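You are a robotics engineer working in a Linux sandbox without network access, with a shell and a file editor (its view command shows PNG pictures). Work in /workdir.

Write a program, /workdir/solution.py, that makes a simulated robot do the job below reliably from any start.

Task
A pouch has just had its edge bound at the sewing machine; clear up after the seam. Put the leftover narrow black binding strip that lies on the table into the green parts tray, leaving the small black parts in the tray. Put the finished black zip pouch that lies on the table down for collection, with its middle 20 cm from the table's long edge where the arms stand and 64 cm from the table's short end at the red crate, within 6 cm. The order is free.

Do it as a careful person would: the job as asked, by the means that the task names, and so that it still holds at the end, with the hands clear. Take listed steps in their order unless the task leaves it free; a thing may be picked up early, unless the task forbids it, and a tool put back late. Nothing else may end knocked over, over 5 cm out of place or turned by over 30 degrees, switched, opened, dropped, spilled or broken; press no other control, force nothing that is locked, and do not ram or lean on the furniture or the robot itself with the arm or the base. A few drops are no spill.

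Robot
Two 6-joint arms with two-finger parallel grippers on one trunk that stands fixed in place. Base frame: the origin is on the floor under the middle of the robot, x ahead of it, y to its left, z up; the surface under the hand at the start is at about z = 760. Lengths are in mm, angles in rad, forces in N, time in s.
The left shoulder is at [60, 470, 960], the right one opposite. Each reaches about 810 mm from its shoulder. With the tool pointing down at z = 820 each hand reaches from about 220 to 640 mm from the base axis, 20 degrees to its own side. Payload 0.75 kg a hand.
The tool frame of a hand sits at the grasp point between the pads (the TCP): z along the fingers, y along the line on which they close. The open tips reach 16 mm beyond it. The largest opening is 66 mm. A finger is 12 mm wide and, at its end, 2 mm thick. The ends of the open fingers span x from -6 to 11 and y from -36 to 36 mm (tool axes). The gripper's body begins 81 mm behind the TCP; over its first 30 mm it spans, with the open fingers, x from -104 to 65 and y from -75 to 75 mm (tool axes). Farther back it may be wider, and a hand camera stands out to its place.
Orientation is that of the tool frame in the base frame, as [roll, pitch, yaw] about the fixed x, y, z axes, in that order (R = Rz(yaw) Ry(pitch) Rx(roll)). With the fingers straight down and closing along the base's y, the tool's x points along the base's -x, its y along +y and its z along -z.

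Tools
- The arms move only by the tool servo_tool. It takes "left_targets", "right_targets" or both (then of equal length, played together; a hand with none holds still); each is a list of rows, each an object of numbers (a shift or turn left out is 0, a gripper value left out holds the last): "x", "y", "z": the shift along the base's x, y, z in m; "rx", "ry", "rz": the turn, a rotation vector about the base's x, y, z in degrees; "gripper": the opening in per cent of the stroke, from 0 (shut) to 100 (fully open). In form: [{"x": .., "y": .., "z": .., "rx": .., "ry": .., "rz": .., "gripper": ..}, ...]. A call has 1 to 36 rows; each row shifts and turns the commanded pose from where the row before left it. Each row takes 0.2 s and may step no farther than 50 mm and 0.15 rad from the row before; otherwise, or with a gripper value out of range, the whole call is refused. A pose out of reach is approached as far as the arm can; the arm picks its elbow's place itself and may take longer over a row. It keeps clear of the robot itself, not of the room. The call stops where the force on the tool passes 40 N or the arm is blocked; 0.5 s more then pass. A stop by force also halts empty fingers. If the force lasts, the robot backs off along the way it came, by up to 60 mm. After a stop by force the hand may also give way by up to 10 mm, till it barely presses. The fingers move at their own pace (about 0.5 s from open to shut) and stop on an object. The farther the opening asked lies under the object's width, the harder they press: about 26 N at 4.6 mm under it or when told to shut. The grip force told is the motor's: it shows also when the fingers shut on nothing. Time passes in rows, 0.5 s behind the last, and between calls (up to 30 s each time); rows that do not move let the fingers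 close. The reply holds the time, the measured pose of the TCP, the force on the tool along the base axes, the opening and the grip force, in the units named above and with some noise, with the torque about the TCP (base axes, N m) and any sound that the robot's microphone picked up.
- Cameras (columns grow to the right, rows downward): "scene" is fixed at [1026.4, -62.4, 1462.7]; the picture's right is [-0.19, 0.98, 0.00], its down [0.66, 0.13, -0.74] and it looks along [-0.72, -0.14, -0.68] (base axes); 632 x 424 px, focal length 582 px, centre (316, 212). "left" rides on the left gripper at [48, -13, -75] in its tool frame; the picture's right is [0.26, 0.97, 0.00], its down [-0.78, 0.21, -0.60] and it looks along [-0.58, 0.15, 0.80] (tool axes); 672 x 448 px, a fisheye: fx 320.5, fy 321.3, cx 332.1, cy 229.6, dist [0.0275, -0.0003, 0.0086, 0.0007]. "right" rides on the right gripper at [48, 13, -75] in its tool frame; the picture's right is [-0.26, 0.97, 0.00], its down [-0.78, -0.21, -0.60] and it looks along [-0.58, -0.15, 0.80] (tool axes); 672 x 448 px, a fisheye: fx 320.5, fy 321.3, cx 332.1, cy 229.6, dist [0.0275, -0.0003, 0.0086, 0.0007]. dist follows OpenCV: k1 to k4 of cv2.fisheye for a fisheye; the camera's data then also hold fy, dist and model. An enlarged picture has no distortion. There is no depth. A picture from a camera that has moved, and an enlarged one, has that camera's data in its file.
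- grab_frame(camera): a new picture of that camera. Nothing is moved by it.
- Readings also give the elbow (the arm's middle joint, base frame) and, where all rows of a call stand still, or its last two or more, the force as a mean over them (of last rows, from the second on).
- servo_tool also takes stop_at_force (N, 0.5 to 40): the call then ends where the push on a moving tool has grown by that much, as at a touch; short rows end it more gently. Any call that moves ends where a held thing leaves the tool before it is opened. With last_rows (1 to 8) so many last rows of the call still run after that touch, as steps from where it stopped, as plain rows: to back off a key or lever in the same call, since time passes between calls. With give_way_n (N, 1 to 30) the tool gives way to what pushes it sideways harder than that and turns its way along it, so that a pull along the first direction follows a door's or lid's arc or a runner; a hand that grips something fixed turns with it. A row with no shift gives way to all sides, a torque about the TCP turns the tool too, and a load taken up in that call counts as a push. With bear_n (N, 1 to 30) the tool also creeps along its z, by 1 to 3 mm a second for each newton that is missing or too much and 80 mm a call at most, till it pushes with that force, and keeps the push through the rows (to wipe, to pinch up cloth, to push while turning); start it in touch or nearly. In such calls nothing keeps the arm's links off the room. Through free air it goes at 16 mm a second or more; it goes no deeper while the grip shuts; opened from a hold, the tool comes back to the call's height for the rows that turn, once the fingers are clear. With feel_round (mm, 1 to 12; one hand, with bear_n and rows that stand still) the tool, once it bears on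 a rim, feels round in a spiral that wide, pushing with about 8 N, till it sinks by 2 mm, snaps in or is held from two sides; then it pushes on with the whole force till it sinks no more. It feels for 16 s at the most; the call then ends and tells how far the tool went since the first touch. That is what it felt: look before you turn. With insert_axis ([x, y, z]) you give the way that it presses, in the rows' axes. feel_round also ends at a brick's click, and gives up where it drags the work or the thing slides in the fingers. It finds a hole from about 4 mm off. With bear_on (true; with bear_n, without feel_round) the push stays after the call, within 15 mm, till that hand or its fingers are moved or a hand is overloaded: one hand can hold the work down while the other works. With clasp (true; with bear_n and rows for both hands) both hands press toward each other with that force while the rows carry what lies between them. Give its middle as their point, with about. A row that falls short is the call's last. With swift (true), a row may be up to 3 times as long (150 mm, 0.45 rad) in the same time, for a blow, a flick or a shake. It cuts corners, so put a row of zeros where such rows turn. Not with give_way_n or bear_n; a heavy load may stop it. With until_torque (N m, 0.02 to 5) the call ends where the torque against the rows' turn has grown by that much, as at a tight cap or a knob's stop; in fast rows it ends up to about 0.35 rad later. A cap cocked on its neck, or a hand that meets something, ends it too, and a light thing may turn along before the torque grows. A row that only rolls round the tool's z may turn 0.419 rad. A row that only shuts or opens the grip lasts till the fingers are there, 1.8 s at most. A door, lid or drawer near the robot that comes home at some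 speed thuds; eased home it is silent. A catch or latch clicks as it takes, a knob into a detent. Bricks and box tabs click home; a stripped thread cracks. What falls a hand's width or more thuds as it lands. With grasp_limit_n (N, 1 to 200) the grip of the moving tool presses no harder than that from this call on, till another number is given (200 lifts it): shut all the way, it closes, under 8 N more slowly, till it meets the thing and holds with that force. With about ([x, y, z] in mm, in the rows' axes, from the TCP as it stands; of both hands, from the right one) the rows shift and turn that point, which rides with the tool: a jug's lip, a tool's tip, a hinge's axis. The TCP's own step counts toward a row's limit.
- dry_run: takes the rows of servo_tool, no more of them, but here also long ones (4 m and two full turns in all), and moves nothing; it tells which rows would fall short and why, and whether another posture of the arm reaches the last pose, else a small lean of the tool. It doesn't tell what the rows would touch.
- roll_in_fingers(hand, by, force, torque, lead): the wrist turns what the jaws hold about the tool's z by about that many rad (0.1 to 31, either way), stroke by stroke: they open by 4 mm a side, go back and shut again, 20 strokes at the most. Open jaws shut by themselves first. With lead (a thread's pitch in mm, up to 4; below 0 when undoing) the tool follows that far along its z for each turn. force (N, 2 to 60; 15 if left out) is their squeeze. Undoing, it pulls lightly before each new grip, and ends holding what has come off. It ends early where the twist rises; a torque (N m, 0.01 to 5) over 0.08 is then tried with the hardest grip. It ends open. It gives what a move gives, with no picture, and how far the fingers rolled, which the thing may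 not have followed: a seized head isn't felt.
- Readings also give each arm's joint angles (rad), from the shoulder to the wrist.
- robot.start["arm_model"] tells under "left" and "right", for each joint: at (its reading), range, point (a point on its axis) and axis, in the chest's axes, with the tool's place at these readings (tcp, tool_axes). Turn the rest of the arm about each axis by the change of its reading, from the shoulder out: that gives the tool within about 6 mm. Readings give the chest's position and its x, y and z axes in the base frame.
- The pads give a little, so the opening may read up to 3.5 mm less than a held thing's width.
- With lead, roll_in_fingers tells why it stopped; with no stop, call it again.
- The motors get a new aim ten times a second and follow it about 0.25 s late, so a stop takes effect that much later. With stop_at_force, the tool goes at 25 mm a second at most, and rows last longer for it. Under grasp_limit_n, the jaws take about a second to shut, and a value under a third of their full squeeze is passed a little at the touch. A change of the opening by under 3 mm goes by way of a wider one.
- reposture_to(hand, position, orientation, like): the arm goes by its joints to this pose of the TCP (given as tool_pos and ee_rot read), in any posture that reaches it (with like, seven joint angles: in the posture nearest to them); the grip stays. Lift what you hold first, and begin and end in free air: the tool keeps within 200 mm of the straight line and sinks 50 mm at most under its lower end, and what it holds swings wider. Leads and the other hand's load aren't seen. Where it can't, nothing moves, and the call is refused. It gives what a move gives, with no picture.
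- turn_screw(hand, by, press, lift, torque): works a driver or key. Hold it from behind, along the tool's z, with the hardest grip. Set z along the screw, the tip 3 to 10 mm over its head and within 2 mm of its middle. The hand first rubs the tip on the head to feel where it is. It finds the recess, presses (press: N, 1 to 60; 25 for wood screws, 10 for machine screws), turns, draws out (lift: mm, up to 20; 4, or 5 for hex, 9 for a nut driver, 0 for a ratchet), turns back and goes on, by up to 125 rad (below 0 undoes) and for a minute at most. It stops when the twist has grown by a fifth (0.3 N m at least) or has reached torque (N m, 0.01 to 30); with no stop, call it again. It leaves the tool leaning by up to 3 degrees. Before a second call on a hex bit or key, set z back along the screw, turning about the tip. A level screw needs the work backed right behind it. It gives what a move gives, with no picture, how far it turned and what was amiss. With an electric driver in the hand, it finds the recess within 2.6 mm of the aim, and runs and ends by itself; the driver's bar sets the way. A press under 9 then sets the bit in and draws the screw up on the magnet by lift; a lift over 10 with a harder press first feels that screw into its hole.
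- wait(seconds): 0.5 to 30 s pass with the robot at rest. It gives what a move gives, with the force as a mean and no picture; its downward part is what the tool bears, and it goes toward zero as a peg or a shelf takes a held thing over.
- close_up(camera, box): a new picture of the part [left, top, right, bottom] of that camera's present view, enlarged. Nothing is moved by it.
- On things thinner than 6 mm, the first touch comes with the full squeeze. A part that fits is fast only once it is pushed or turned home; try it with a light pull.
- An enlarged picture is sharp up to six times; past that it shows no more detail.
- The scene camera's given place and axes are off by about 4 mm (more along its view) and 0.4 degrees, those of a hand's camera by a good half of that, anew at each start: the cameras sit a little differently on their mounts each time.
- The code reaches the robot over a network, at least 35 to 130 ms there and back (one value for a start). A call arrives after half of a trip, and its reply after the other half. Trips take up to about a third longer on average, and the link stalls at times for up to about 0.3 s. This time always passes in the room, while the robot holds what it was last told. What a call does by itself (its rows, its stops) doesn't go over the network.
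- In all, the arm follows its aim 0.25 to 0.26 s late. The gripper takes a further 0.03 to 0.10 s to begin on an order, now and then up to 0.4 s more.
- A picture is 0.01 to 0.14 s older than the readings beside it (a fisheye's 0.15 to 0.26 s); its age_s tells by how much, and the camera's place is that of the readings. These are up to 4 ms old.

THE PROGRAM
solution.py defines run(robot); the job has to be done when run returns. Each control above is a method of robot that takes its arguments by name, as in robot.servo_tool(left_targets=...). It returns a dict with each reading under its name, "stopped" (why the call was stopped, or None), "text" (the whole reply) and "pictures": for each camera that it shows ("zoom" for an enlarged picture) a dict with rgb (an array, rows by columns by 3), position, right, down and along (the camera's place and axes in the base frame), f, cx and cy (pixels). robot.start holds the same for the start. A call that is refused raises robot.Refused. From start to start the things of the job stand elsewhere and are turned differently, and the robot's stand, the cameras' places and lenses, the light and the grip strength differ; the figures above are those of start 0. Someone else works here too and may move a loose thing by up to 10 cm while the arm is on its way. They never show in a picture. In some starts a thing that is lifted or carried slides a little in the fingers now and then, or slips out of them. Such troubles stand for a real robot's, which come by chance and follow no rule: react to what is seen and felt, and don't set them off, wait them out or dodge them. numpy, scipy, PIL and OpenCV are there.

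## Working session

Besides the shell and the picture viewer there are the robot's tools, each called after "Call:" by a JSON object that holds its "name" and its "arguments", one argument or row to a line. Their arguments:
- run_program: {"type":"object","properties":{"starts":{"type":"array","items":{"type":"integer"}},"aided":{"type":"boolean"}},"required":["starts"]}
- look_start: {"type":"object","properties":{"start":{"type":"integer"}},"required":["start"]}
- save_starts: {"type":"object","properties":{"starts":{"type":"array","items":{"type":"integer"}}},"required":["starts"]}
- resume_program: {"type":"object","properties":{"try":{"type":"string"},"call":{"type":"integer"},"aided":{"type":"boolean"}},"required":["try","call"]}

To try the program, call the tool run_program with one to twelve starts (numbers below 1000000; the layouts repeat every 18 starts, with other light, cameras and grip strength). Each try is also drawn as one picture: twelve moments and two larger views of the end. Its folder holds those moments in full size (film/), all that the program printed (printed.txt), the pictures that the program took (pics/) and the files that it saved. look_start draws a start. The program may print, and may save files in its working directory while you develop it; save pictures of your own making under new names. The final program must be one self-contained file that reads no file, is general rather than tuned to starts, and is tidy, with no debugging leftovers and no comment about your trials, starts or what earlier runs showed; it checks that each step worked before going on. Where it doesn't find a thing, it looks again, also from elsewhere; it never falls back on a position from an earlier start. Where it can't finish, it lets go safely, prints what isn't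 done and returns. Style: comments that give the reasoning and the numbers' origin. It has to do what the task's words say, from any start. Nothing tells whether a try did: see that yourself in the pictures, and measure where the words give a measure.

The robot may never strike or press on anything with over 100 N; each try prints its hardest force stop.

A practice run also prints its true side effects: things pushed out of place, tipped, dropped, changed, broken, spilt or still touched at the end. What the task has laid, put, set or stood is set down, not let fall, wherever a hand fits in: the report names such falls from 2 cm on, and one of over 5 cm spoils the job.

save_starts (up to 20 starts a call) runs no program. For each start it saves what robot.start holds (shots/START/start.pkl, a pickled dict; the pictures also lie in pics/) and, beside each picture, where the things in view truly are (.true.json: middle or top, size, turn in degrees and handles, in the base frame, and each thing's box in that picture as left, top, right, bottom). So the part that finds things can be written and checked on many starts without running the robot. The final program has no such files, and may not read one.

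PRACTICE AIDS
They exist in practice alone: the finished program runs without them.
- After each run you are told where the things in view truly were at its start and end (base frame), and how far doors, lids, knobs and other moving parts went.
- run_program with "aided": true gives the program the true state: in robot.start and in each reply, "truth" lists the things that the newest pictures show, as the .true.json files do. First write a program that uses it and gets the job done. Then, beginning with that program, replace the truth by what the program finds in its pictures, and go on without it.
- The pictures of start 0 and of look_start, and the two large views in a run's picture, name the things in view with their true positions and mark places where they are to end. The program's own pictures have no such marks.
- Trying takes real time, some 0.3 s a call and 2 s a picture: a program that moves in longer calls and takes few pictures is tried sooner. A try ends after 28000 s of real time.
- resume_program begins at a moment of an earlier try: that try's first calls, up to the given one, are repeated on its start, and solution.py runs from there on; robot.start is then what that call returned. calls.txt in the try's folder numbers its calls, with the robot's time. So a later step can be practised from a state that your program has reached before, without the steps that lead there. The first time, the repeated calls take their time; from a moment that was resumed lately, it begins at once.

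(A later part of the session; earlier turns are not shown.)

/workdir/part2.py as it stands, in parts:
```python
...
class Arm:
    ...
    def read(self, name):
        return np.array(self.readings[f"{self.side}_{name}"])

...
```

```bash
cd /workdir && cat part2.py
```

```text
def guess_table(views):
    """A first table outline, from the longest edges that face the robot and its right."""
    points, normals = [], []
    for view in views:
        rays, to_white = view.edges([BLACK, RED])
        ground = view.hit(rays, TABLE_Z)
        level = np.cross(np.cross(UP, to_white @ view.axes), UP)[:, :2]
        near = (np.abs(ground - [550, -300]) < [450, 800]).all(axis=1)
        points.append(ground[near])
        normals.append(unit(level[near]))
    points, normals = np.concatenate(points), np.concatenate(normals)

    def longest(normal):
        """The length and the offset of the longest line whose white side lies in that direction."""
        keep = normals @ direction(normal) > np.cos(np.radians(8))
        cell = 20.0
        cells = np.unique(np.round(points[keep] @ Box(0, normal, 0).axes.T / cell), axis=0)
        offsets, counts = np.unique(cells[:, 0], return_counts=True)
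        return max(zip(counts * cell, offsets * cell), default=(0, 0))

    heading = max(range(-20, 21), key=lambda h: longest(h)[0] + longest(h + 90)[0])
    (edge_length, edge), (end_length, end) = longest(heading), longest(heading + 90)
    if min(edge_length, end_length) < 200:
        return None
    return Box(([edge, end] + TABLE_SIZE / 2) @ Box(0, heading, 0).axes, heading, TABLE_SIZE)


def guess_tray(views):
    """The place where the tray's rectangle covers the most green and the least bare table."""
    step = 4.0
    xy = grid([100, -800], [900, 700], step)
    seen = [view.top_down(xy, (TABLE_Z + RIM_Z) / 2) for view in views]
    evidence = np.sum([(c == GREEN) * 1.0 - (c == WHITE) for c in seen], axis=0).astype(np.float32)
    offsets = grid([-120, -120], [121, 121], step)
    best, tray = 0.2 * TRAY_SIZE.prod() / step ** 2, None
    for heading in range(0, 180, 4):
        shape = Box(np.zeros(2), heading, TRAY_SIZE).outside(offsets) < 0
        score = cv2.filter2D(evidence, -1, shape.astype(np.float32), borderType=cv2.BORDER_CONSTANT)
        if score.max() > best:
            best = score.max()
            tray = Box(xy.reshape(-1, 2)[score.argmax()], heading, TRAY_SIZE, RIM_Z)
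    return tray


def fit_outlines(boxes, outlines, spreads, gates):
    """Adjust boxes, and the errors of cameras, till the outlines in the pictures fit.

    outlines: (index of the box, Outline, name of the camera). spreads: for each camera to be
    calibrated, the usual size of its error terms. Returns the boxes and the errors.
    """
    scale = np.concatenate([np.tile([60.0, 60.0, 20.0], len(boxes)), *spreads.values()])
    cuts = np.cumsum([3] * len(boxes) + [len(s) for s in spreads.values()])[:-1]

    def apply(x):
        parts = np.split(x * scale, cuts)
        errors = dict(zip(spreads, parts[len(boxes):]))
        for _, outline, camera in outlines:
            if camera in errors:
                outline.view.correct(errors[camera])
        return [box.moved(by) for box, by in zip(boxes, parts)], errors

    def residuals(x, gate):
        moved, _ = apply(x)
        misfit = np.concatenate([outline.misfit(moved[k]) for k, outline, _ in outlines])
        # Cauchy's loss ignores stray edges; the divisor allows for the play in the joints, which
        # shifts all the pixels of one picture alike.
        robust = np.sign(misfit) * gate / 4 * np.sqrt(np.log1p((4 * misfit / gate) ** 2))
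        return np.concatenate([robust / max(0.5, gate / 3), x])

    x = np.zeros(len(scale))
    for gate in gates:
        moved, _ = apply(x)
        for k, outline, _ in outlines:
            outline.match(moved[k], gate)
        x = least_squares(residuals, x, args=(gate,), max_nfev=15).x
    return apply(x)


def find_tray(views):
    """The tray, if enough of a long and of a short side show to fix its place."""
    tray = guess_tray(views)
    if tray is None:
        return None
    outlines = [(0, Outline(view, white_inside=False), None) for view in views]
    (tray,), _ = fit_outlines([tray], outlines, {}, gates=(4, 2, 1))
    support = sum(outline.support() for _, outline, _ in outlines)
    return tray if min(support[0] + support[2], support[1] + support[3]) >= 4 else None


def crate_end(views, table):
    """-1 or 1: the short end of the table beyond which the red crate shows; None if it doesn't."""
    beyond = grid([-TABLE_SIZE[0] / 2, 10], [TABLE_SIZE[0] / 2, 500], 10.0) + [0, TABLE_SIZE[1] / 2]
    red = {end: max((view.top_down(table.centre + (beyond * [1, end]) @ table.axes) == RED).sum()
                    for view in views) for end in (-1, 1)}
    end = max(red, key=red.get)
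    return end if red[end] > 50 else None


@dataclass
class Patch:
    """A black patch, seen from above."""
    points: np.ndarray
    area: float
    width: float   # of the largest circle in it
    whole: bool    # table or tray shows nearly all round it

    @property
    def hull(self):
        return cv2.convexHull(self.points.astype(np.float32))[:, 0]

    @property
    def centre(self):
        moments = cv2.moments(self.hull)
        return np.array([moments["m10"], moments["m01"]]) / moments["m00"]

    @property
    def heading(self):
        return long_axis(self.points)

    def ends(self, heading):
        return np.percentile(self.points @ direction(heading), [0.3, 99.7])

    def course(self, xy):
        """The point of the patch's middle line next to xy, and the line's heading there."""
        near = self.points[np.linalg.norm(self.points - xy, axis=1) < 32]
        if len(near) < 60:
            return None
        middle, heading = near.mean(axis=0), long_axis(near)
        return middle + (xy - middle) @ direction(heading) * direction(heading), heading


def long_axis(points):
    return heading_of(np.linalg.svd(points - points.mean(axis=0), full_matrices=False)[2][0])


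def black_patches(views, free, tray, z=TABLE_Z):
    """What is black on the free part of the table or in the tray, taken to lie at the height z."""
    step = 2.0
    xy = grid(free.centre - free.size / 2 - 100, free.centre + free.size / 2 + 100, step)
    seen = np.array([view.top_down(xy, z) for view in views])
    # What any view shows bare is bare: that removes the black arms from joint views.
    bare = np.isin(seen, [WHITE, OTHER, GREEN]).any(axis=0)
    in_tray = tray.outside(xy) < -3
    on_table = np.any([free.outside(view.ground(xy, z)) < -8 for view in views], axis=0)
    # Opening drops hairlines and the thin frames of the small parts; filling takes in the label.
    black = ndimage.binary_opening((seen == BLACK).any(axis=0) & ~bare & (on_table | in_tray))
    labels, _ = ndimage.label(black | ndimage.binary_fill_holes(black) & ~in_tray)
    known = bare | in_tray & (seen != UNSEEN).any(axis=0)
    patches = []
    for k in np.flatnonzero(np.bincount(labels.ravel())[1:] * step ** 2 > 300) + 1:
        mask = (labels == k).astype(np.uint8)
        ring = cv2.dilate(mask, np.ones((5, 5))) > cv2.dilate(mask, np.ones((3, 3)))
        width = 2 * step * cv2.distanceTransform(mask, cv2.DIST_L2, 5).max()
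        patches.append(Patch(xy[mask > 0], mask.sum() * step ** 2, width, known[ring].mean() > 0.93))
    return [patch for patch in join_creased(patches) if patch.area > 800]


def join_creased(patches):
    """A crease of the strip stands on edge and hardly shows: narrow patches that nearly meet are one."""
    joined = []
    for patch in patches:
        for other in joined:
            if max(patch.width, other.width) < BROAD and gaps(patch.points, other.points).min() < 40:
                other.points = np.vstack([other.points, patch.points])
                other.area += patch.area
                other.width = max(patch.width, other.width)
                other.whole &= patch.whole
                break
        else:
            joined.append(patch)
    return joined


def black_share(view, xy):
    """Of those of these points on the table that the picture shows, the share that is black."""
    seen = view.top_down(xy)
    return (seen == BLACK).sum() / max((seen != UNSEEN).sum(), 1)


def outline_match(view, patch, free):
    """Near 1 if the picture shows the patch's outline where it was; 0.5 if that is 35 mm off."""
    xy = free.points(6.0)
    xy, hull = xy[np.linalg.norm(xy - patch.centre, axis=1) < 200], patch.hull
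    depth = np.array([cv2.pointPolygonTest(hull, point, True) for point in xy.tolist()])
    return black_share(view, xy[abs(depth - 25) < 10]) - black_share(view, xy[abs(depth + 25) < 10])


def over_rim(view, tray):
    """Whether something black runs from inside the tray out past the green of its rim."""
    xy = grid(tray.centre - 130, tray.centre + 130, 1.0)
    seen = view.top_down(xy, RIM_Z)
    green = np.argwhere((seen == GREEN) & (tray.outside(xy) < 5))[:, ::-1].astype(np.int32)
    within = cv2.fillConvexPoly(np.zeros_like(seen), cv2.convexHull(green), 1) > 0
    labels, _ = ndimage.label(ndimage.binary_opening(seen == BLACK, iterations=2))
    inside = labels[ndimage.binary_erosion(within, iterations=8)]
    outside = labels[~ndimage.binary_dilation(within, iterations=2)]
    return np.intersect1d(inside, outside).any()


def find_brush(views, free):
    """Spots over which, at some height, most pictures show the red of the brush's back.

    Its handle stands off the table, so the table under it may well show bare.
    """
    xy = replace(free, size=free.size + [0, 400]).points(8.0)
    seen = np.array([[view.top_down(xy, z) for view in views]
                     for z in np.arange(TABLE_Z + 10, BRUSH_Z, 15)])
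    clear = np.isin(seen, [WHITE, GREEN, OTHER]).sum(axis=1)
    return xy[((seen == RED).sum(axis=1) > clear).any(axis=0)]


def find_strip(patches):
    """The long narrow patch; one that shows whole goes before a part of something."""
    narrow = [p for p in patches if 12 < p.width < BROAD and np.ptp(p.ends(p.heading)) > 60]
    for patch in narrow:
        patch.whole &= patch.area > 0.5 * STRIP_SIZE.prod()
    return max(narrow, key=lambda p: (p.whole, p.area), default=None)


def find_pouch(patches):
    """The broad patch; one that shows whole goes before a part of something."""
    broad = [p for p in patches if p.width > BROAD and p.area > 0.15 * POUCH_AREA]
    for patch in broad:
        patch.whole &= 0.4 < cv2.contourArea(patch.hull) / POUCH_AREA < 1.5
    return max(broad, key=lambda p: (p.whole, p.area), default=None)


# ---------------------------------------------------------------------------------------------
# Arms
# ---------------------------------------------------------------------------------------------

# Usual errors: an arm's six joint readings (degrees) and its tool's place (mm), as fitted to
# pictures of known edges; the scene camera's turn and place, from the robot's description.
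ARM_SPREAD = np.array([1.0, 0.8, 0.9, 2.8, 1.6, 2.6, 4.0, 4.0, 4.0])
SCENE_SPREAD = np.array([0.3, 0.3, 0.3, 4.0, 4.0, 4.0])
# From the arm model: the wrist lies 216 behind the fingertips and at most 606 from the shoulder.
# Over the last 30 of that, the arm sags and its friction reads as a large force.
WRIST = 216.0
REACH = 578.0


@functools.lru_cache(maxsize=None)
def attitude(heading, lean=0.0, side_lean=0.0):
    """Tool axes: fingers down, closing across the heading, tips leaning along it and to its left."""
    return (Rotation.from_euler("ZXY", [heading, side_lean, -lean], degrees=True).as_matrix()
            @ np.diag([-1.0, 1.0, -1.0]))


class Arm:
    """One arm, moved by the true place of its fingertips."""

    def __init__(self, robot, side, readings):
        self.robot, self.side, self.readings = robot, side, readings
        self.model = robot.start["arm_model"][side]
        self.chest = np.array(robot.start["chest position"])
        self.shoulder = self.chest + self.model["point"][1]
        self.error = np.zeros(len(ARM_SPREAD))
        self.fingers = None  # where the open fingers cover the hand camera's picture

    def read(self, name):
        return np.array(self.readings[f"{self.side}_{name}"])

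    def reaches(self, tips, axes):
        return np.linalg.norm(tips - WRIST * axes[:, 2] - self.shoulder) < REACH

    def bearing(self, xy):
        return heading_of(xy - self.shoulder[:2])

    def outward(self, xy, heading):
        """Of the two headings of a line through xy, the one that leads away from the shoulder."""
        return self.bearing(xy) + wrap(heading - self.bearing(xy), 180)

    def heading(self, tips, axes):
        """A pose's heading, counted on from its bearing as the last joint has to turn."""
        return self.bearing(tips[:2]) + wrap(heading_of(-axes[:, 0]) - self.bearing(tips[:2]))

    def vantage(self, xy, heading, height):
        """The steepest pose in reach that shows xy just above the gap between the fingertips."""
        sight = np.array([-37.0, 13.0 if self.side == "left" else -13.0, 91.0])
        for lean in range(-10, 60, 5):
            axes = attitude(heading, lean)
            ray, camera = axes @ sight, axes @ [48.0, -sight[1], -91.0]
            tips = at(xy, TABLE_Z) - camera - ray * (height + camera[2]) / -ray[2]
            if self.reaches(tips, axes):
                return lean, tips, axes
        return None

    def error_effect(self):
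        """The matrix from the error terms to the tool's turn and shift in the present posture."""
        tcp, rotation, shift, columns = self.read("tool_pos"), np.eye(3), self.chest, []
        for now, then, point, axis in zip(self.read("joint angles"), self.model["at"],
                                          np.array(self.model["point"]), self.model["axis"]):
            if not np.any(axis):
                continue
            lever = tcp - (rotation @ point + shift)
            columns.append(np.append(rotation @ axis, np.radians(np.cross(rotation @ axis, lever))))
            step = turn(np.degrees(now - then) * np.array(axis))
            rotation, shift = rotation @ step, shift + rotation @ (point - step @ point)
        tool = Rotation.from_euler("xyz", self.read("ee_rot")).as_matrix()
        return np.hstack([np.transpose(columns), np.vstack([np.zeros((3, 3)), tool])])

    def pose(self):
        """The fingertips' true place and the tool's true axes."""
        effect = self.error_effect() @ self.error
        axes = turn(effect[:3]) @ Rotation.from_euler("xyz", self.read("ee_rot")).as_matrix()
        return self.read("tool_pos") + effect[3:] + TIP * axes[:, 2], axes

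    def view(self, picture):
        view = View(picture)
        view.pivot, view.error_effect = self.read("tool_pos"), self.error_effect()
        view.correct(self.error)
        if self.fingers is not None and self.read("opening") > FULL_OPENING - 3:
            view.classes[self.fingers] = UNSEEN
        return view

    def learn_fingers(self, views):
        """The fingers are what stays dark in all pictures, from the fingertips' row on."""
        tips, axes = self.pose()
        ends = tips + np.outer([-1, 1], axes[:, 1]) * FULL_OPENING / 2 + 12 * axes[:, 0]
        dark = np.all([np.isin(view.classes, [BLACK, OTHER, UNSEEN]) for view in views], axis=0)
        dark[:int(views[-1].project(ends)[:, 1].min())] = False
        self.fingers = ndimage.binary_dilation(ndimage.binary_opening(dark, iterations=1),
                                               iterations=5)
        for view in views:
            view.classes[self.fingers] = UNSEEN

    def look(self):
        return self.view(self.robot.grab_frame(camera=self.side)["pictures"][self.side])

    def servo(self, rows, **options):
        """Play rows; returns why they were stopped, if they were."""
        try:
            reply = self.robot.servo_tool(**{f"{self.side}_targets": rows}, **options)
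        except self.robot.Refused as reason:
            raise Trouble(f"a move was refused: {reason}")
        self.readings.update(reply)
        return reply["stopped"]

    def glide(self, shift, rotation=(0, 0, 0), step=30.0, **options):
        """Shift and turn the commanded pose evenly, by step mm or 6 degrees a row at most."""
        count = int(np.ceil(max(np.linalg.norm(shift) / step, np.linalg.norm(rotation) / 6, 1)))
        values = np.append(np.divide(shift, 1000), rotation) / count
        row = dict(zip(("x", "y", "z", "rx", "ry", "rz"), values.tolist()))
        for done in range(0, count, 36):
            stopped = self.servo([row] * min(36, count - done), **options)
            if stopped:
                return stopped
        return None

    def move(self, tips, axes=None, step=30.0, within=10.0):
        """Bring the fingertips there. Friction holds the arm short, so the rest is asked again."""
        now, now_axes = self.pose()
        axes = now_axes if axes is None else axes
        # A wide swing starts the way that does not lead through the last joint's stop.
        swing = self.heading(tips, axes) - self.heading(now, now_axes)
        if abs(swing) > 140:
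            self.move((now + tips) / 2, turn(UP * swing / 2) @ now_axes, step, within=30)
        for _ in range(5):
            now, now_axes = self.pose()
            rotation = Rotation.from_matrix(axes @ now_axes.T).as_rotvec(degrees=True)
            if np.linalg.norm(tips - now) < within and np.linalg.norm(rotation) < within / 2:
                return
            stopped = self.glide(tips - now - TIP * (axes - now_axes)[:, 2], rotation, step)
            if stopped:
                raise Trouble(f"the {self.side} hand was {stopped}")
        if np.linalg.norm(tips - self.pose()[0]) > within + 8:
            raise Trouble(f"the {self.side} hand does not get to {np.round(tips)}")

    def rise(self, z):
        tips, _ = self.pose()
        if tips[2] < z - 15:
            self.move(at(tips[:2], z), step=15, within=15)

    def travel(self, tips, axes, within=15.0):
        """Go there by a way that stays over everything on the free part of the table."""
        self.rise(CLEAR_Z)
        if tips[2] < CLEAR_Z:
            self.move(at(tips[:2], CLEAR_Z), axes, step=40, within=25)
        self.move(tips, axes, step=40, within=within)

    def park(self):
        """Out of the other arm's way, with the camera on the middle of the table."""
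        left = np.sign(self.shoulder[1])
        self.travel(np.array([330.0, 420.0 * left, 1000.0]), attitude(-70 * left, 10), within=30)

    def touch_down(self):
        """Lower the hand till the fingertips stop following, and return their height.

        Friction spoils the force reading, but a hand that sinks follows its aim to within 1 mm,
        once up to 25 mm have gone into reversing the joints. Each mm that it lags then presses
        with 1.5 N. Only 2 mm are left of that, so that the fingers can slide as they shut.
        """
        lags, sinking = [0.0], False
        for _ in range(50):
            before = self.pose()[0][2]
            step = np.clip(before - TABLE_Z - 8, 4, 10)
            if self.glide([0, 0, -step], step=4):
                break
            lags.append(step - (before - self.pose()[0][2]))
            sinking |= lags[-1] < 0.3 * step
            if lags[-1] > 0.65 * step and (sinking or sum(lags) > 30):
                self.glide([0, 0, lags[-1] + max(lags[-2], 0) - 2])
                break
        return self.pose()[0][2]

    def open_to(self, opening):
        """A stop by force halts the fingers and eases the hand, so then they are told again."""
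        for _ in range(2):
            if not self.servo([{"gripper": 100 * opening / FULL_OPENING}, {"x": 0.0}]):
                return

    @property
    def holds(self):
        """Shut on nothing the opening reads 0; on the strip 1.2 to 2.3, on the pouch 2 to 18."""
        return 0.5 < self.read("opening") < 25

    def let_go(self, opening):
        """Open the hand, after lowering what it holds so that this cannot fall, and lift it clear."""
        if self.holds and self.pose()[0][2] > RIM_Z:
            self.touch_down()
        if self.read("opening") < opening - 3:
            self.open_to(opening)
        self.rise(CLEAR_Z)
        if self.read("opening") < FULL_OPENING - 3:
            self.open_to(FULL_OPENING)
```

```bash
cd /workdir && cat part3.py
```

```text
# ---------------------------------------------------------------------------------------------
# Plans for the strip
# ---------------------------------------------------------------------------------------------

STRADDLE = 40.0          # the opening over the strip: 9 mm to spare on each side of it
RELEASE = 32.0           # frees the creased strip and keeps the fingers off the tray's walls
TWIST = 13.0             # the crease of a pinch turns the strip to the left by 5 to 20 degrees
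TUCK = 14.0              # a little more than the error of a hand's place along the tray
LEANS = range(0, 46, 5)  # the strip and the tray lie at the edge of reach; leaning extends it
SURE_LEAN = 25           # with more, the arm is so stretched that it lays up to 20 mm off
# The lower face of the gripper's body, from the fingertips, by the robot's description.
BODY = at(grid([-104, -75], [66, 76], 24.0).reshape(-1, 2), -81 - TIP)


@dataclass
class Grip:
    """A pinch across the strip, shift mm ahead of its middle."""
    arm: Arm
    point: np.ndarray
    heading: float
    shift: float = 0.0
    in_tray: bool = False


@dataclass
class Carry:
    """A grip, and how the hand then lays the strip along a place: the tray or bare table."""
    grip: Grip
    place: Box
    lean: float
    side_lean: float
    onward: object = None  # after a carry to bare table, the one from there into the tray

    @property
    def heading(self):
        return self.grip.arm.outward(self.place.centre, self.place.heading)

    @property
    def axes(self):
        return attitude(self.heading - TWIST, self.lean, self.side_lean)

    @property
    def slant(self):
        return self.lean + abs(self.side_lean)

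    def path(self):
        """The fingertips' way down, by stages of (mm ahead of the place's middle, height).

        The strip is as long as the tray. Held at its middle, its ends hang 25 to 50 mm down and
        span 170. The far end goes in first; moving ahead lets the near end drop in; both slide out
        to the walls as the middle comes down to 9 mm over the small parts. On bare table, the
        longer end is laid first.
        """
        shift, tilt = self.grip.shift, 0.3 * abs(self.side_lean)
        if self.onward:
            hang = min(45 + 1.4 * abs(shift), 90)
            stages = (0, 60 + hang), (0.6 * shift, 52), (shift, 9 + tilt)
        else:
            stages = (-TUCK, 105), (-TUCK, 78), (-TUCK, 47), (TUCK, 47), (0, 17 + tilt)
        ahead, height = np.transpose(stages)
        return at(self.place.centre + np.outer(ahead, direction(self.heading)), TABLE_Z + height)


@dataclass
class Planner:
    """Chooses the hand, the grip and the way by which the strip gets into the tray."""
    arms: list
    tray: Box
    brush: np.ndarray

    def fits(self, arm, tips, axes):
        """Whether the pose is in reach, with the gripper's body over the rim and off the brush."""
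        if not arm.reaches(tips, axes):
            return False
        body = tips + BODY @ axes.T
        low = body[body[:, 2] < BRUSH_Z + 10]
        return (low[:, 2] > RIM_Z).all() and (gaps(low[:, :2], self.brush) > 30).all()

    def leans(self, grip):
        return [lean for lean in LEANS
                if self.fits(grip.arm, at(grip.point, TABLE_Z), attitude(grip.heading, lean))]

    def grips_on(self, strip):
        """Where the fingers can straddle the strip with no wall of the tray between or under them."""
        for arm, shift in itertools.product(self.arms, (0, -20, 20, -40, 40, -60, 60, -75, 75)):
            along = arm.outward(strip.centre, strip.heading)
            short = strip.ends(along).mean() + shift - strip.points @ direction(along)
            section = (strip.points + np.outer(short, direction(along)))[np.argsort(abs(short))[:40]]
            course = strip.course(section.mean(axis=0))
            if course is None:
                continue
            point, heading = course[0], along + wrap(course[1] - along, 180)
            fingers = Box(point, heading, np.array([24, STRADDLE + 8])).points(4.0)
            clearance = self.tray.outside(fingers)
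            if clearance.min() > 4 or clearance.max() < -7:
                yield Grip(arm, point, heading, shift, in_tray=clearance.max() < 0)

    def carry(self, grip, place, onward=None):
        """The most upright way to lay the strip there, with the lean that it is taken with."""
        options = [Carry(grip, place, lean, side_lean, onward)
                   for lean in self.leans(grip) for side_lean in (0, 8, -8, 16, -16)]
        for carry in sorted(options, key=lambda option: option.slant):
            axes = carry.axes
            if all(self.fits(grip.arm, tips, axes) for tips in carry.path()):
                return carry
        return None

    def direct(self, grips):
        """Into the tray; only a strip held at its middle comes to lie flat in it."""
        carries = [self.carry(grip, self.tray) for grip in grips
                   if grip.shift == 0 and not grip.in_tray]
        return min(filter(None, carries), key=lambda carry: carry.slant, default=None)

    def relay(self, grips, places):
        """To that one of the places from which the strip goes on into the tray best."""
        onwards = [self.direct([Grip(arm, place.centre, arm.outward(place.centre, place.heading))
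                                for arm in self.arms]) for place in places]
        routes = sorted(((onward, place) for onward, place in zip(onwards, places) if onward),
                        key=lambda route: route[0].slant)
        # On the table the middle is the best hold. In the tray it is next to the rim, where the
        # strip stands clear of the small parts.
        grips = sorted(grips, key=lambda grip: (
            grip.in_tray, -self.tray.outside(grip.point) if grip.in_tray else abs(grip.shift)))
        for most_slant, grip in itertools.product((SURE_LEAN, 60), grips):
            if min(self.leans(grip), default=90) > most_slant:
                continue
            for onward, place in routes:
                carry = self.carry(grip, place, onward)
                if carry and carry.slant <= most_slant:
                    return carry
        return None


# ---------------------------------------------------------------------------------------------
# The job
# ---------------------------------------------------------------------------------------------

ATTEMPTS = 8

# Fingertips, heading and lean for the survey. The first two rounds show the table's edges and the
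# tray to each hand, in postures different enough to tell its errors apart; the others are spare.
SURVEY = [{"right": ([330, -480, 990], -20, -10), "left": ([380, 100, 990], -60, 10)},
          {"left": ([280, 250, 1030], 0, -10), "right": ([330, -200, 1030], 30, 0)},
          {"left": ([330, 480, 1020], 40, 0), "right": ([380, -100, 990], 60, 10)},
          {"right": ([330, -560, 1020], -50, 0), "left": ([330, 200, 1030], -30, 0)}]


class Job:
    def __init__(self, robot):
        self.robot = robot
        readings = dict(robot.start)
        self.arms = [Arm(robot, side, readings) for side in ("right", "left")]
        self.scene_error = np.zeros(len(SCENE_SPREAD))
        self.free = self.tray = self.brush = self.pouch_place = None
        self.overview = []

    # ----- The survey -----

    def look_round(self):
        scene = View(self.robot.grab_frame(camera="scene")["pictures"]["scene"])
        scene.correct(self.scene_error)
        return {"scene": scene, **{arm.side: arm.look() for arm in self.arms}}

    def survey(self):
        """Find the table, the tray and the cameras' errors, from more poses if need be."""
        arms, pictures = {arm.side: arm for arm in self.arms}, self.robot.start["pictures"]
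        rounds = [{"scene": View(pictures["scene"]),
                   **{side: arm.view(pictures[side]) for side, arm in arms.items()}}]
        for poses in SURVEY:
            for side, (tips, heading, lean) in poses.items():
                arms[side].travel(np.array(tips, float), attitude(heading, lean), within=30)
            rounds.append(self.look_round())
            if len(rounds) >= 3 and self.calibrate(rounds):
                return
        raise Trouble("the table, the crate and the tray were not all found")

    def calibrate(self, rounds):
        """Fit the table, the tray and the errors to the pictures; False if too little shows."""
        for arm in self.arms:
            arm.learn_fingers([views[arm.side] for views in rounds])
        every = [view for views in rounds for view in views.values()]
        boxes, outlines = [guess_table(every)], []
        if boxes[0] is None:
            return False
        for views in rounds:
            outlines += [(0, Outline(view, True), name) for name, view in views.items()]
            tray = guess_tray(views.values())  # anew for each round: someone may move it
            if tray is not None:
                outlines += [(len(boxes), Outline(view, False), name)
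                             for name, view in views.items()]
                boxes.append(tray)
        spreads = {"scene": SCENE_SPREAD, "right": ARM_SPREAD, "left": ARM_SPREAD}
        boxes, errors = fit_outlines(boxes, outlines, spreads, gates=(8, 5, 3, 1.5, 1))
        table, end = boxes[0], crate_end(every, boxes[0])
        support = sum(outline.support() for k, outline, _ in outlines if k == 0)
        if end is None or len(boxes) == 1 or min(support[2], support[2 - end]) < 20:
            return False
        inward = np.array([[1], [-end]]) * table.axes
        corner = table.centre - TABLE_SIZE / 2 @ inward
        self.free = Box(corner + FREE_SIZE / 2 @ inward, table.heading, FREE_SIZE)
        self.pouch_place = corner + POUCH_PLACE @ inward
        self.tray, self.overview, self.scene_error = boxes[-1], every, errors["scene"]
        for arm in self.arms:
            arm.error = errors[arm.side]
        self.brush = find_brush(every, self.free)
        return True

    # ----- Looking for things -----

    def make_room(self, arm):
        for other in self.arms:
            if other is not arm:
                other.park()

    def look_at(self, xy, heading, height, worker=None):
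        """A picture of a place, steep and along the heading if it can be.

        The arm that is to work there takes it if it can, since its errors then partly cancel.
        """
        options = []
        for arm in self.arms:
            for crosswise, turned in enumerate((arm.outward(xy, heading), arm.bearing(xy))):
                pose = arm.vantage(xy, turned, height)
                if pose is not None:
                    options.append((pose[0] + 30 * crosswise - 100 * (arm is worker), arm, pose))
        if not options:
            raise Trouble(f"no hand can look at {np.round(xy)}")
        _, arm, (_, tips, axes) = min(options, key=lambda option: option[0])
        self.make_room(arm)
        arm.travel(tips, axes, within=20)
        return arm.look()

    def patches(self, *views, z=TABLE_Z):
        return black_patches(views, self.free, self.tray, z)

    def glimpse(self, find):
        """Where the survey shows a thing: whole to one hand, or else in all pictures together."""
        for view in reversed(self.overview):
            patch = None if view.fisheye is None else find(self.patches(view))
            if patch and patch.whole:
                return patch
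        return find(self.patches(*self.overview))

    def search(self, find, hint, height, worker=None):
        """Look at the hint and then all over the table, closing in on what shows only in part."""
        sweep = [self.free.moved(np.append(y * self.free.axes[1], 0)) for y in (170, -80, 380, -330)]
        for place in [hint] * (hint is not None) + sweep:
            for glance in range(3):
                view = self.look_at(place.centre, place.heading, height + 40 * glance, worker)
                place = find(self.patches(view))
                if place is None:
                    break
                if place.whole:
                    return place
            worker = None
        raise Trouble("it is nowhere to be seen")

    def look_at_tray(self, worker=None):
        """Measure the tray anew from close by, and return that picture."""
        for glance in range(4):
            heading = self.tray.heading + 25 * (glance // 2)
            view = self.look_at(self.tray.centre, heading, 190 + 20 * glance, worker)
            tray = find_tray([view])
            aimed = tray is not None and np.linalg.norm(tray.centre - self.tray.centre) < 25
            self.tray = tray or find_tray(self.look_round().values()) or self.tray
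            if aimed:
                return view
        raise Trouble("the tray is not to be seen")

    def tray_has_moved(self):
        """Check the tray with all cameras as they stand; these agree on it to within 20 mm."""
        tray = find_tray(self.look_round().values())
        if tray is None or (np.linalg.norm(tray.centre - self.tray.centre) < 25
                            and abs(wrap(tray.heading - self.tray.heading, 180)) < 8):
            return False
        self.tray = tray
        return True

    # ----- The strip -----

    def stow_strip(self):
        hint, worker = self.glimpse(find_strip), None
        if hint and hint.whole:
            worker = self.plan(hint).grip.arm
        for attempt in range(ATTEMPTS):
            strip = self.search(find_strip, hint, 170, worker)
            carry = self.plan(strip)
            if not carry.onward:
                self.look_at_tray(carry.grip.arm)
                carry = self.plan(strip)
            arm = carry.grip.arm
            try:
                self.pinch_strip(strip, carry, attempt)
                carry = self.lay_strip(strip, carry)
                worker = (carry.onward or carry).grip.arm
            except Trouble as trouble:
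                print("Strip, to be tried again:", trouble)
                worker = arm
            tips, axes = arm.pose()
            hint = Box(tips[:2], arm.heading(tips, axes), STRIP_SIZE)
            arm.let_go(RELEASE)
            if self.tray.outside(tips[:2]) < STRIP_SIZE[0] / 2 and self.strip_is_in():
                return
        raise Trouble("it is still not in the tray")

    def plan(self, strip, grips=None):
        """Straight into the tray if one arm does that well, or else by way of a bare place."""
        planner = Planner(self.arms, self.tray, self.brush)
        grips = grips or list(planner.grips_on(strip))
        direct = planner.direct(grips)
        if direct and direct.lean <= SURE_LEAN:
            return direct
        relay = planner.relay(grips, list(self.bare_places(strip)))
        if relay and (direct is None or relay.onward.lean <= SURE_LEAN):
            return relay
        if direct is None:
            raise Trouble("no hand can take it from where it lies")
        return direct

    def bare_places(self, strip):
        """Places in front of the robot with 25 mm of bare table all round the strip."""
        spots = grid([330, -180], [541, 181], 30.0).reshape(-1, 2)
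        spots = spots[gaps(spots, self.brush) > STRIP_SIZE[0] / 2 + 35]
        for heading, xy in itertools.product(sorted(range(-80, 81, 20), key=abs), spots):
            place = Box(xy, heading, STRIP_SIZE + 50)
            points = place.points(18.0)
            if self.free.outside(points).max() > 0 or self.tray.outside(points).min() < 0:
                continue
            bare = np.any([view.top_down(points) == WHITE for view in self.overview], axis=0)
            if (bare | (gaps(points, strip.points[::10]) < 20)).all():
                yield place

    def pinch_strip(self, strip, carry, attempt):
        """Straddle the strip with both fingertips on the table, and shut them."""
        grip, arm = carry.grip, carry.grip.arm
        axes = attitude(grip.heading, carry.lean)
        self.make_room(arm)
        arm.travel(at(grip.point, TABLE_Z + 55), axes, within=6)
        point = self.strip_under_hand(strip, grip, attempt)
        arm.open_to(STRADDLE)
        if grip.in_tray:
            # The fingertips stay over the small parts, which stand 8 mm over the table.
            arm.move(at(point, TABLE_Z + 13), axes, step=6, within=3.5)
        else:
            arm.move(at(point, TABLE_Z + 25), axes, step=10, within=5)
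            # A leaning fingertip stands on its edge, 6 mm from its middle.
            too_high = arm.touch_down() - TABLE_Z - 6 * np.sin(np.radians(carry.lean))
            if abs(too_high) > 14:
                raise Trouble("the fingers did not come down on the table")
            arm.error[-1] += too_high  # the touch tells the height better than the pictures did
        arm.open_to(0)
        if not arm.holds:
            raise Trouble("the pinch is empty")
        if grip.in_tray and arm.read("opening") > 3:
            raise Trouble("the pinch has caught a small part too")

    def strip_under_hand(self, strip, grip, attempt):
        """The point to pinch as seen from just above it; someone may have moved the strip."""
        flat = self.tray.outside(strip.points).min() > 0
        for patch in self.patches(grip.arm.look(), z=TABLE_Z + 15 * grip.in_tray):
            course = patch.course(grip.point)
            if course is None or patch.width > BROAD:
                continue
            slid = flat * abs(patch.ends(grip.heading)[1] - strip.ends(grip.heading)[1])
            if (np.linalg.norm(course[0] - grip.point) < 15 and slid < 30 * (1 + attempt)
                    and abs(wrap(course[1] - grip.heading, 180)) < 20):
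                return course[0]
        raise Trouble("it is no longer where it was seen")

    def lay_strip(self, strip, carry):
        """Carry the strip over and down, ready to be let go; returns the carry as it was done."""
        arm = carry.grip.arm
        arm.rise(carry.path()[0][2])
        self.carry_to(arm, carry.path()[0], carry.axes, step=20, within=10)
        if self.tray_has_moved():
            carry = self.plan(strip, [carry.grip])
            self.carry_to(arm, carry.path()[0], carry.axes, step=20, within=10)
        for tips in carry.path()[1:]:
            self.carry_to(arm, tips, carry.axes, step=10, within=4.5)
        return carry

    def strip_is_in(self):
        """Whether the tray shows the strip, less what its walls may hide, and none over the rim."""
        view = self.look_at_tray()
        area = sum(patch.area for patch in self.patches(view, z=RIM_Z)
                   if self.tray.outside(patch.centre) < 0 and np.ptp(patch.ends(patch.heading)) > 55)
        return area > 0.35 * STRIP_SIZE.prod() and not over_rim(view, self.tray)

    @staticmethod
    def carry_to(arm, tips, axes, step, within):
        if arm.holds:
            arm.move(tips, axes, step, within)
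        if not arm.holds:
            raise Trouble("it has slipped out of the fingers")

    # ----- The pouch -----

    def place_pouch(self):
        hint = self.glimpse(find_pouch)
        for attempt in range(ATTEMPTS):
            pouch = self.search(find_pouch, hint, 300)
            # Half the tolerance is left for the errors of the pictures, which reach 15 mm.
            if np.linalg.norm(pouch.centre - self.pouch_place) < PLACE_TOLERANCE / 2:
                return
            arm, axes = self.plan_pouch(pouch, attempt)
            try:
                self.pinch_pouch(pouch, arm, axes, attempt)
                # The pouch hangs 55 mm under the fingertips, so this carries it just clear.
                for xy, height in ((pouch.centre, 75), (self.pouch_place, 75), (self.pouch_place, 15)):
                    self.carry_to(arm, at(xy, TABLE_Z + height), axes, step=12, within=8)
                self.release_pouch(arm)
            except Trouble as trouble:
                print("Pouch, to be tried again:", trouble)
            hint = replace(self.free, centre=arm.pose()[0][:2])
            arm.let_go(FULL_OPENING)
        raise Trouble("it is still not at its place")

    def plan_pouch(self, pouch, attempt):
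        """The most upright hand that reaches both places; later attempts pinch from other sides."""
        for lean, arm in itertools.product(LEANS, self.arms):
            for heading in ((0, 0, 35, -35)[attempt % 4], arm.bearing(pouch.centre)):
                axes = attitude(heading, lean)
                if all(arm.reaches(at(xy, z), axes) for xy in (pouch.centre, self.pouch_place)
                       for z in (TABLE_Z, CLEAR_Z)):
                    return arm, axes
        raise Trouble("no hand can take it from where it lies")

    def pinch_pouch(self, pouch, arm, axes, attempt):
        """Press the open fingers on the pouch's middle and gather the cloth between them."""
        self.make_room(arm)
        arm.travel(at(pouch.centre, TABLE_Z + 60), axes, within=8)
        # A pouch that has been handled may be crumpled, so later attempts ask for less.
        if outline_match(arm.look(), pouch, self.free) < 0.75 - 0.1 * attempt:
            raise Trouble("it is no longer where it was seen")
        if arm.touch_down() > TABLE_Z + 20:
            raise Trouble("the fingers did not come down on the table")
        arm.open_to(0)
        if not arm.holds:
            raise Trouble("the pinch is empty")

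    def release_pouch(self, arm):
        """Open the hand and see that the pouch stays down, for cloth can catch on a fingertip.

        Lying, only its corners reach 140 mm from its middle. Lifted towards the camera, it hides
        three quarters of that ring of table.
        """
        ring = self.pouch_place + 140 * direction(np.arange(0, 360, 5)).T
        ring = ring[self.tray.outside(ring) > 0]
        arm.open_to(FULL_OPENING)
        for shakes in range(1, 5):
            arm.move(at(self.pouch_place, TABLE_Z + 70), step=12, within=8)
            if black_share(arm.look(), ring) < 0.5:
                return
            # Shaken off from so low, it lies on the table already and cannot fall.
            arm.move(at(self.pouch_place, TABLE_Z + 40), step=12, within=8)
            for way in [-1, 1] * shakes:
                arm.glide([70 * way, 0, 0], UP * 17 * way)
        raise Trouble("it clings to the fingers")

    # ----- The end -----

    def clear_hands(self):
        for arm in self.arms:
            arm.let_go(RELEASE)
            arm.park()


def attempt_step(what, step):
    try:
        step()
    except Trouble as trouble:
        print(f"Not done: {what}: {trouble}")
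        return False
    return True


def run(robot):
    job = Job(robot)
    # The strip goes first, because it lies where the pouch is to go.
    if attempt_step("finding the way to the strip and the pouch", job.survey):
        attempt_step("putting the strip into the tray", job.stow_strip)
        attempt_step("putting the pouch down for collection", job.place_pouch)
    attempt_step("taking the hands clear", job.clear_hands)
```

```bash
cd /workdir && cat dbg.py faults.py summ.py sl.py pics.py
```

```text
import pickle as _pk, time as _tm
_LOG=[]
class _Spy:
    def __init__(s,r): s._r=r; s.start=r.start; s.Refused=r.Refused; _LOG.append(('start',{},r.start))
    def __getattr__(s,n):
        f=getattr(s._r,n)
        def g(**k):
            r=f(**k); _LOG.append((n,k,r)); return r
        return g
_NOTES=[]; _EV=[]
def _fmt(x):
    if isinstance(x,np.ndarray) and x.ndim>1: return 'axes'
    if isinstance(x,(np.ndarray,float)): return str(np.round(x,1))
    if isinstance(x,Arm): return x.side
    if isinstance(x,Box): return f'Box({np.round(x.centre)},{x.heading:.1f})'
    if isinstance(x,Patch): return f'Patch({np.round(x.centre)},{x.heading:.0f},a{x.area:.0f},w{x.width:.0f},{x.whole})'
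    if isinstance(x,Carry): return f'Carry({x.grip.arm.side},{np.round(x.grip.point)},s{x.grip.shift},{"T" if x.grip.in_tray else ""}h{x.grip.heading:.0f},l{x.lean},{x.side_lean},to {"tray" if x.place.top>761 else "table"}{np.round(x.place.centre)}h{x.heading:.0f})'
    if isinstance(x,View): return 'view'
    if isinstance(x,Grip): return 'grip'
    if isinstance(x,tuple): return '(..)'
    if isinstance(x,(list,dict)): return '..'
    if callable(x): return x.__name__
    return str(x)
def note(*a): _NOTES.append(f'[{len(_LOG)-1}] '+' '.join(_fmt(x) for x in a))
def truth(name):
    for n,k,r in _LOG[::-1]:
        for t in r.get('truth') or []:
            if name in t['name']: return t
_JOB=[]
def _wrap(name):
    f=getattr(Job,name)
    def g(self,*a,**k):
        _JOB[:]=[self]; i=len(_LOG)-1; t=_tm.process_time()
        try: r=f(self,*a,**k)
        except Exception as e: note(name,*a,'from',i,'RAISED',repr(e)); raise
        note(name,*a,'from',i,'->',r,*([self.tray] if 'tray' in name or name=='calibrate' else []),*([self.pouch_place] if name=='calibrate' else []),f'cpu{_tm.process_time()-t:.1f}')
        _EV.append((name,i,len(_LOG)-1,_fmt(r),self.tray and (self.tray.centre,self.tray.heading)))
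        return r
    setattr(Job,name,g)
for _n in vars(Job).copy():
    if not _n.startswith('_') and callable(getattr(Job,_n)) and _n not in('patches','nearer','make_room','look_round','look_at','carry_to','bare_places'): _wrap(_n)
_run=run
def run(robot):
    try: _run(_Spy(robot))
    finally:
        j=_JOB[0] if _JOB else None
        st=j and dict(free=j.free and (j.free.centre,j.free.heading),scene=j.scene_error,err={a.side:a.error for a in j.arms},fingers={a.side:a.fingers for a in j.arms},place=j.pouch_place,ev=_EV)
        _pk.dump(_LOG,open('log.pkl','wb')); _pk.dump(st,open('state.pkl','wb')); open('notes.txt','w').write('\n'.join(_NOTES)+'\n')


_F={(451,47):'drop0 pdrop',(397,68):'drop.5 pmove',(393,13):'smove cling',(475,11):'tmove',(408,27):'along38',(381,73):'side55',(412,116):'drop.75b',(497,141):'along-38'}
_DONE=set()
def _has(n):
    t=[x for x in _LOG[0][2]['truth'] if 'green parts' in x['name']][0]
    f=_F.get(tuple(int(round(v)) for v in t['centre'][:2]),'').split()
    m=[x for x in f if x.startswith(n) and x not in _DONE]
    return m[0] if m else None
def _use(f): _DONE.add(f); note('FAULT',f)
_ct=Job.carry_to; _S={}
def _carry_to(arm,tips,axes,step,within):
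    f=_has('drop') if step==20 else _has('pdrop') if step==12 and np.linalg.norm(tips[:2]-arm.pose()[0][:2])>100 else None
    if f and not(f.endswith('b') and arm.side=='right'):
        _use(f); part=0.5 if f=='pdrop' else float(f[4:].rstrip('b')); p,R=arm.pose()
        arm.move(p+part*(tips-p),R if part<0.6 else axes,step,within); arm.open_to(30); arm.open_to(0)
    _ct(arm,tips,axes,step,within)
Job.carry_to=staticmethod(_carry_to)
_se=Job.search
def _search(self,find,*a):
    p=_se(self,find,*a); f=_has('smove') if find is find_strip else _has('pmove')
    if f: _use(f); p=replace(p,points=p.points+[-35,-55])
    return p
Job.search=_search
_ls=Job.lay_strip; _path=Carry.path
def _lay(self,strip,carry):
    f=None if carry.onward else _has('tmove') or _has('along') or _has('side')
    if f=='tmove': _use(f); self.tray=self.tray.moved(np.array([-50,-45,0])); carry=replace(carry,place=self.tray)
    elif f:
        _use(f); b=float(f[5:])*direction(carry.heading) if f[0]=='a' else float(f[4:])*direction(carry.heading-90)
        Carry.path=lambda s:_path(s)+at(b,0.0)
    try: return _ls(self,strip,carry)
    finally: Carry.path=_path
Job.lay_strip=_lay
_rp=Job.release_pouch; _bs=black_share
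def _release(self,arm):
    global black_share
    f=_has('cling')
    if f:
        _use(f); n=[1.0,1.0]
        black_share=lambda v,xy:(n.pop() if n else _bs(v,xy))
    try: return _rp(self,arm)
    finally: black_share=_bs
Job.release_pouch=_release
import sys,glob,re
from sl import *
def loc(T,p):
    b=Box(np.array(T['centre'][:2]),T['yaw'],TRAY_SIZE); return b
for d in sorted(glob.glob(f'runs/{sys.argv[1]}_start*'),key=lambda d:int(d.split('start')[1])):
    L,S,rd,arms=load(d); N=open(d+'/notes.txt').read().split('\n'); out=d.split('start')[1]+f' L{int(d.split("start")[1])%18}:'
    last={}
    def T(i,name):
        for n,k,r in L[i::-1]:
            t=tr(r,name)
            if t: return t
    def state(i):
        t,s=T(i,'green parts'),T(i,'binding'); b=Box(np.array(t['centre'][:2]),t['yaw'],TRAY_SIZE); return b,s
    for ln in N:
        m=re.match(r'\[(\d+)\] (\w+) (.*)',ln)
        if not m: continue
        i,name,rest=int(m[1]),m[2],m[3]
        if 'RAISED' in rest: out+=f'\n   {name} {rest[rest.index("RAISED"):][:110]}'
        if name=='pinch_strip':
            h='right' if '(right' in rest else 'left'; rd.clear()
            for n,k,r in L[:i+1]: rd.update(r)
            out+=f'\n  [{i}] {h[0]} '+re.search(r'\],(s.*?)\[',rest)[1]+f" open {rd[h+'_opening']}"
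            hd=float(re.search(r'\]h(-?\d+)\)',rest)[1])
        if name=='lay_strip' and 'to tray' in rest and T(i,'binding'):
            a=int(re.search(r'from (\d+)',rest)[1]); rd.clear(); done=False
            for j,(n,k,r) in enumerate(L[:i+1]):
                rd.update(r)
                if j>a+2 and n=='servo_tool':
                    b,s=state(j); b.heading=hd+wrap(b.heading-hd,180); p,_=arms[h].pose()
                    if p[2]<850 and not done and b.outside(p[:2])<0:
                        done=True; e=sorted([np.append(b.local(x[:2]),x[2]-p[2]) for x in ends(s)],key=lambda x:x[0]); out+=f' hang {e[0].round().astype(int)} {e[1].round().astype(int)}'
            b,s=state(min(i+6,len(L)-1)); b.heading=hd+wrap(b.heading-hd,180); e=sorted([np.append(b.local(x[:2]),x[2]) for x in ends(s)],key=lambda x:x[0])
            out+=f" end {e[0].round().astype(int)} {e[1].round().astype(int)} top {s['top_z']:.0f} o{rd[h+'_opening']}"
        if name=='strip_is_in': out+=' in='+rest.split()[3]
        if name=='tray_has_moved' and 'True' in rest: out+=' TRAYMOVED'
        if name=='pinch_pouch':
            rd.clear()
            for n,k,r in L[:i+1]: rd.update(r)
            out+=f"\n  [{i}] pouch open {rd['right_opening']}"
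    if T(0,'back strip'):
        top=T(0,'back strip')['top']; p=T(len(L)-1,'pouch'); out+=f" off {(np.array(p['centre'][:2])-[top[0]+68,top[1]-70]).round()} top {p['top_z']:.0f}"
    out+=f" stops {[i for i,(n,k,r) in enumerate(L) if r.get('stopped')]}"
    print(out)
import pickle,sys,numpy as np
exec(open('part1.py').read()+open('part2.py').read())
def load(d):
    L=pickle.load(open(d+'/log.pkl','rb')); S=pickle.load(open(d+'/state.pkl','rb'))
    class R: start=L[0][2]
    rd={}; arms={h:Arm(R,h,rd) for h in('right','left')}
    for h in arms: arms[h].error=S['err'][h]; arms[h].fingers=S['fingers'][h]
    return L,S,rd,arms
def tr(r,name):
    for t in r.get('truth') or []:
        if name in t['name']: return t
def ends(t):
    c=np.array(t['corners']); d=np.linalg.norm(c-c[0],axis=1); k=np.argsort(d); return c[k[:2]].mean(0),c[k[2:]].mean(0)
if __name__=='__main__':
    d,a,b=sys.argv[1],int(sys.argv[2]),int(sys.argv[3]); L,S,rd,arms=load(d); thing=sys.argv[4] if len(sys.argv)>4 else 'binding'
    for i,(n,k,r) in enumerate(L[:b+1]):
        rd.update(r)
        if i<a: continue
        if n!='servo_tool': print(i,n,k.get('camera')); continue
        h='right' if 'right_targets' in k else 'left'; rows=k[h+'_targets']; s=np.round([1000*sum(x.get(c,0) for x in rows) for c in 'xyz']).astype(int)
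        p,R=arms[h].pose(); t=tr(r,thing); e=''
        if t and thing=='binding':
            e=sorted(ends(t),key=lambda x:np.linalg.norm(x-p)); e=f"{(e[0]-p).round().astype(int)} {(e[1]-p).round().astype(int)} top{t['top_z']:.0f}"
        elif t and 'corners' in t: e=f"{t['centre']} top{t['top_z']:.0f} low{min(c[2] for c in t['corners']):.0f}"
        elif t: e=f"{t['centre']} {t.get('yaw')}"
        print(i,h[0],len(rows),s,p.round(1),Rotation.from_matrix(R@np.diag([-1,1,-1])).as_euler('ZXY',degrees=True).round(1),'F',np.round(r[h+'_contact_force']).astype(int),r[h+'_opening'],'STOP' if r['stopped'] else '',e)
import sys,pickle,cv2,numpy as np
from sl import *
from mont import mont
PAL=np.array([[80,0,80],[128,128,128],[255,255,255],[0,0,0],[0,200,0],[0,0,255]],np.uint8)
def view_at(d,i):
    L,S,rd,arms=load(d)
    for n,k,r in L[:i+1]: rd.update(r)
    cam=L[i][1]['camera']; pic=L[i][2]['pictures'][cam]
    if cam=='scene': v=View(pic); v.correct(S['scene']); return v
    return arms[cam].view(pic)
if __name__=='__main__':
    ims=[]; cls='-c' in sys.argv; args=[a for a in sys.argv[1:] if a!='-c']
    for a in args[2:]:
        d,i=a.split(':'); v=view_at('runs/'+d,int(i)); im=v.rgb[...,::-1].copy(); cv2.putText(im,a,(5,20),0,.6,(0,255,255),2); ims.append(im)
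        if cls: ims.append(PAL[v.classes])
    mont(ims,int(args[0]),'v/a.png',float(args[1]))
```

```bash
cd /workdir && cat part1.py part2.py part3.py > v/final.py && awk 'length>100{print FILENAME":"FNR": "length}' part1.py part2.py part3.py; python -m pyflakes v/final.py 2>&1 | head; cat part1.py part2.py part3.py dbg.py faults.py > solution.py && python -c "import ast;ast.parse(open('solution.py').read())" && echo ok
```

```text
part1.py:1: 101
part1.py:100: 101
part1.py:195: 102
part1.py:218: 101
part2.py:156: 101
part2.py:161: 105
part2.py:165: 101
part2.py:246: 101
part2.py:420: 102
part3.py:86: 102
part3.py:90: 101
part3.py:248: 101
part3.py:388: 101
part3.py:411: 103
python3.13: No module named pyflakes
ok
```

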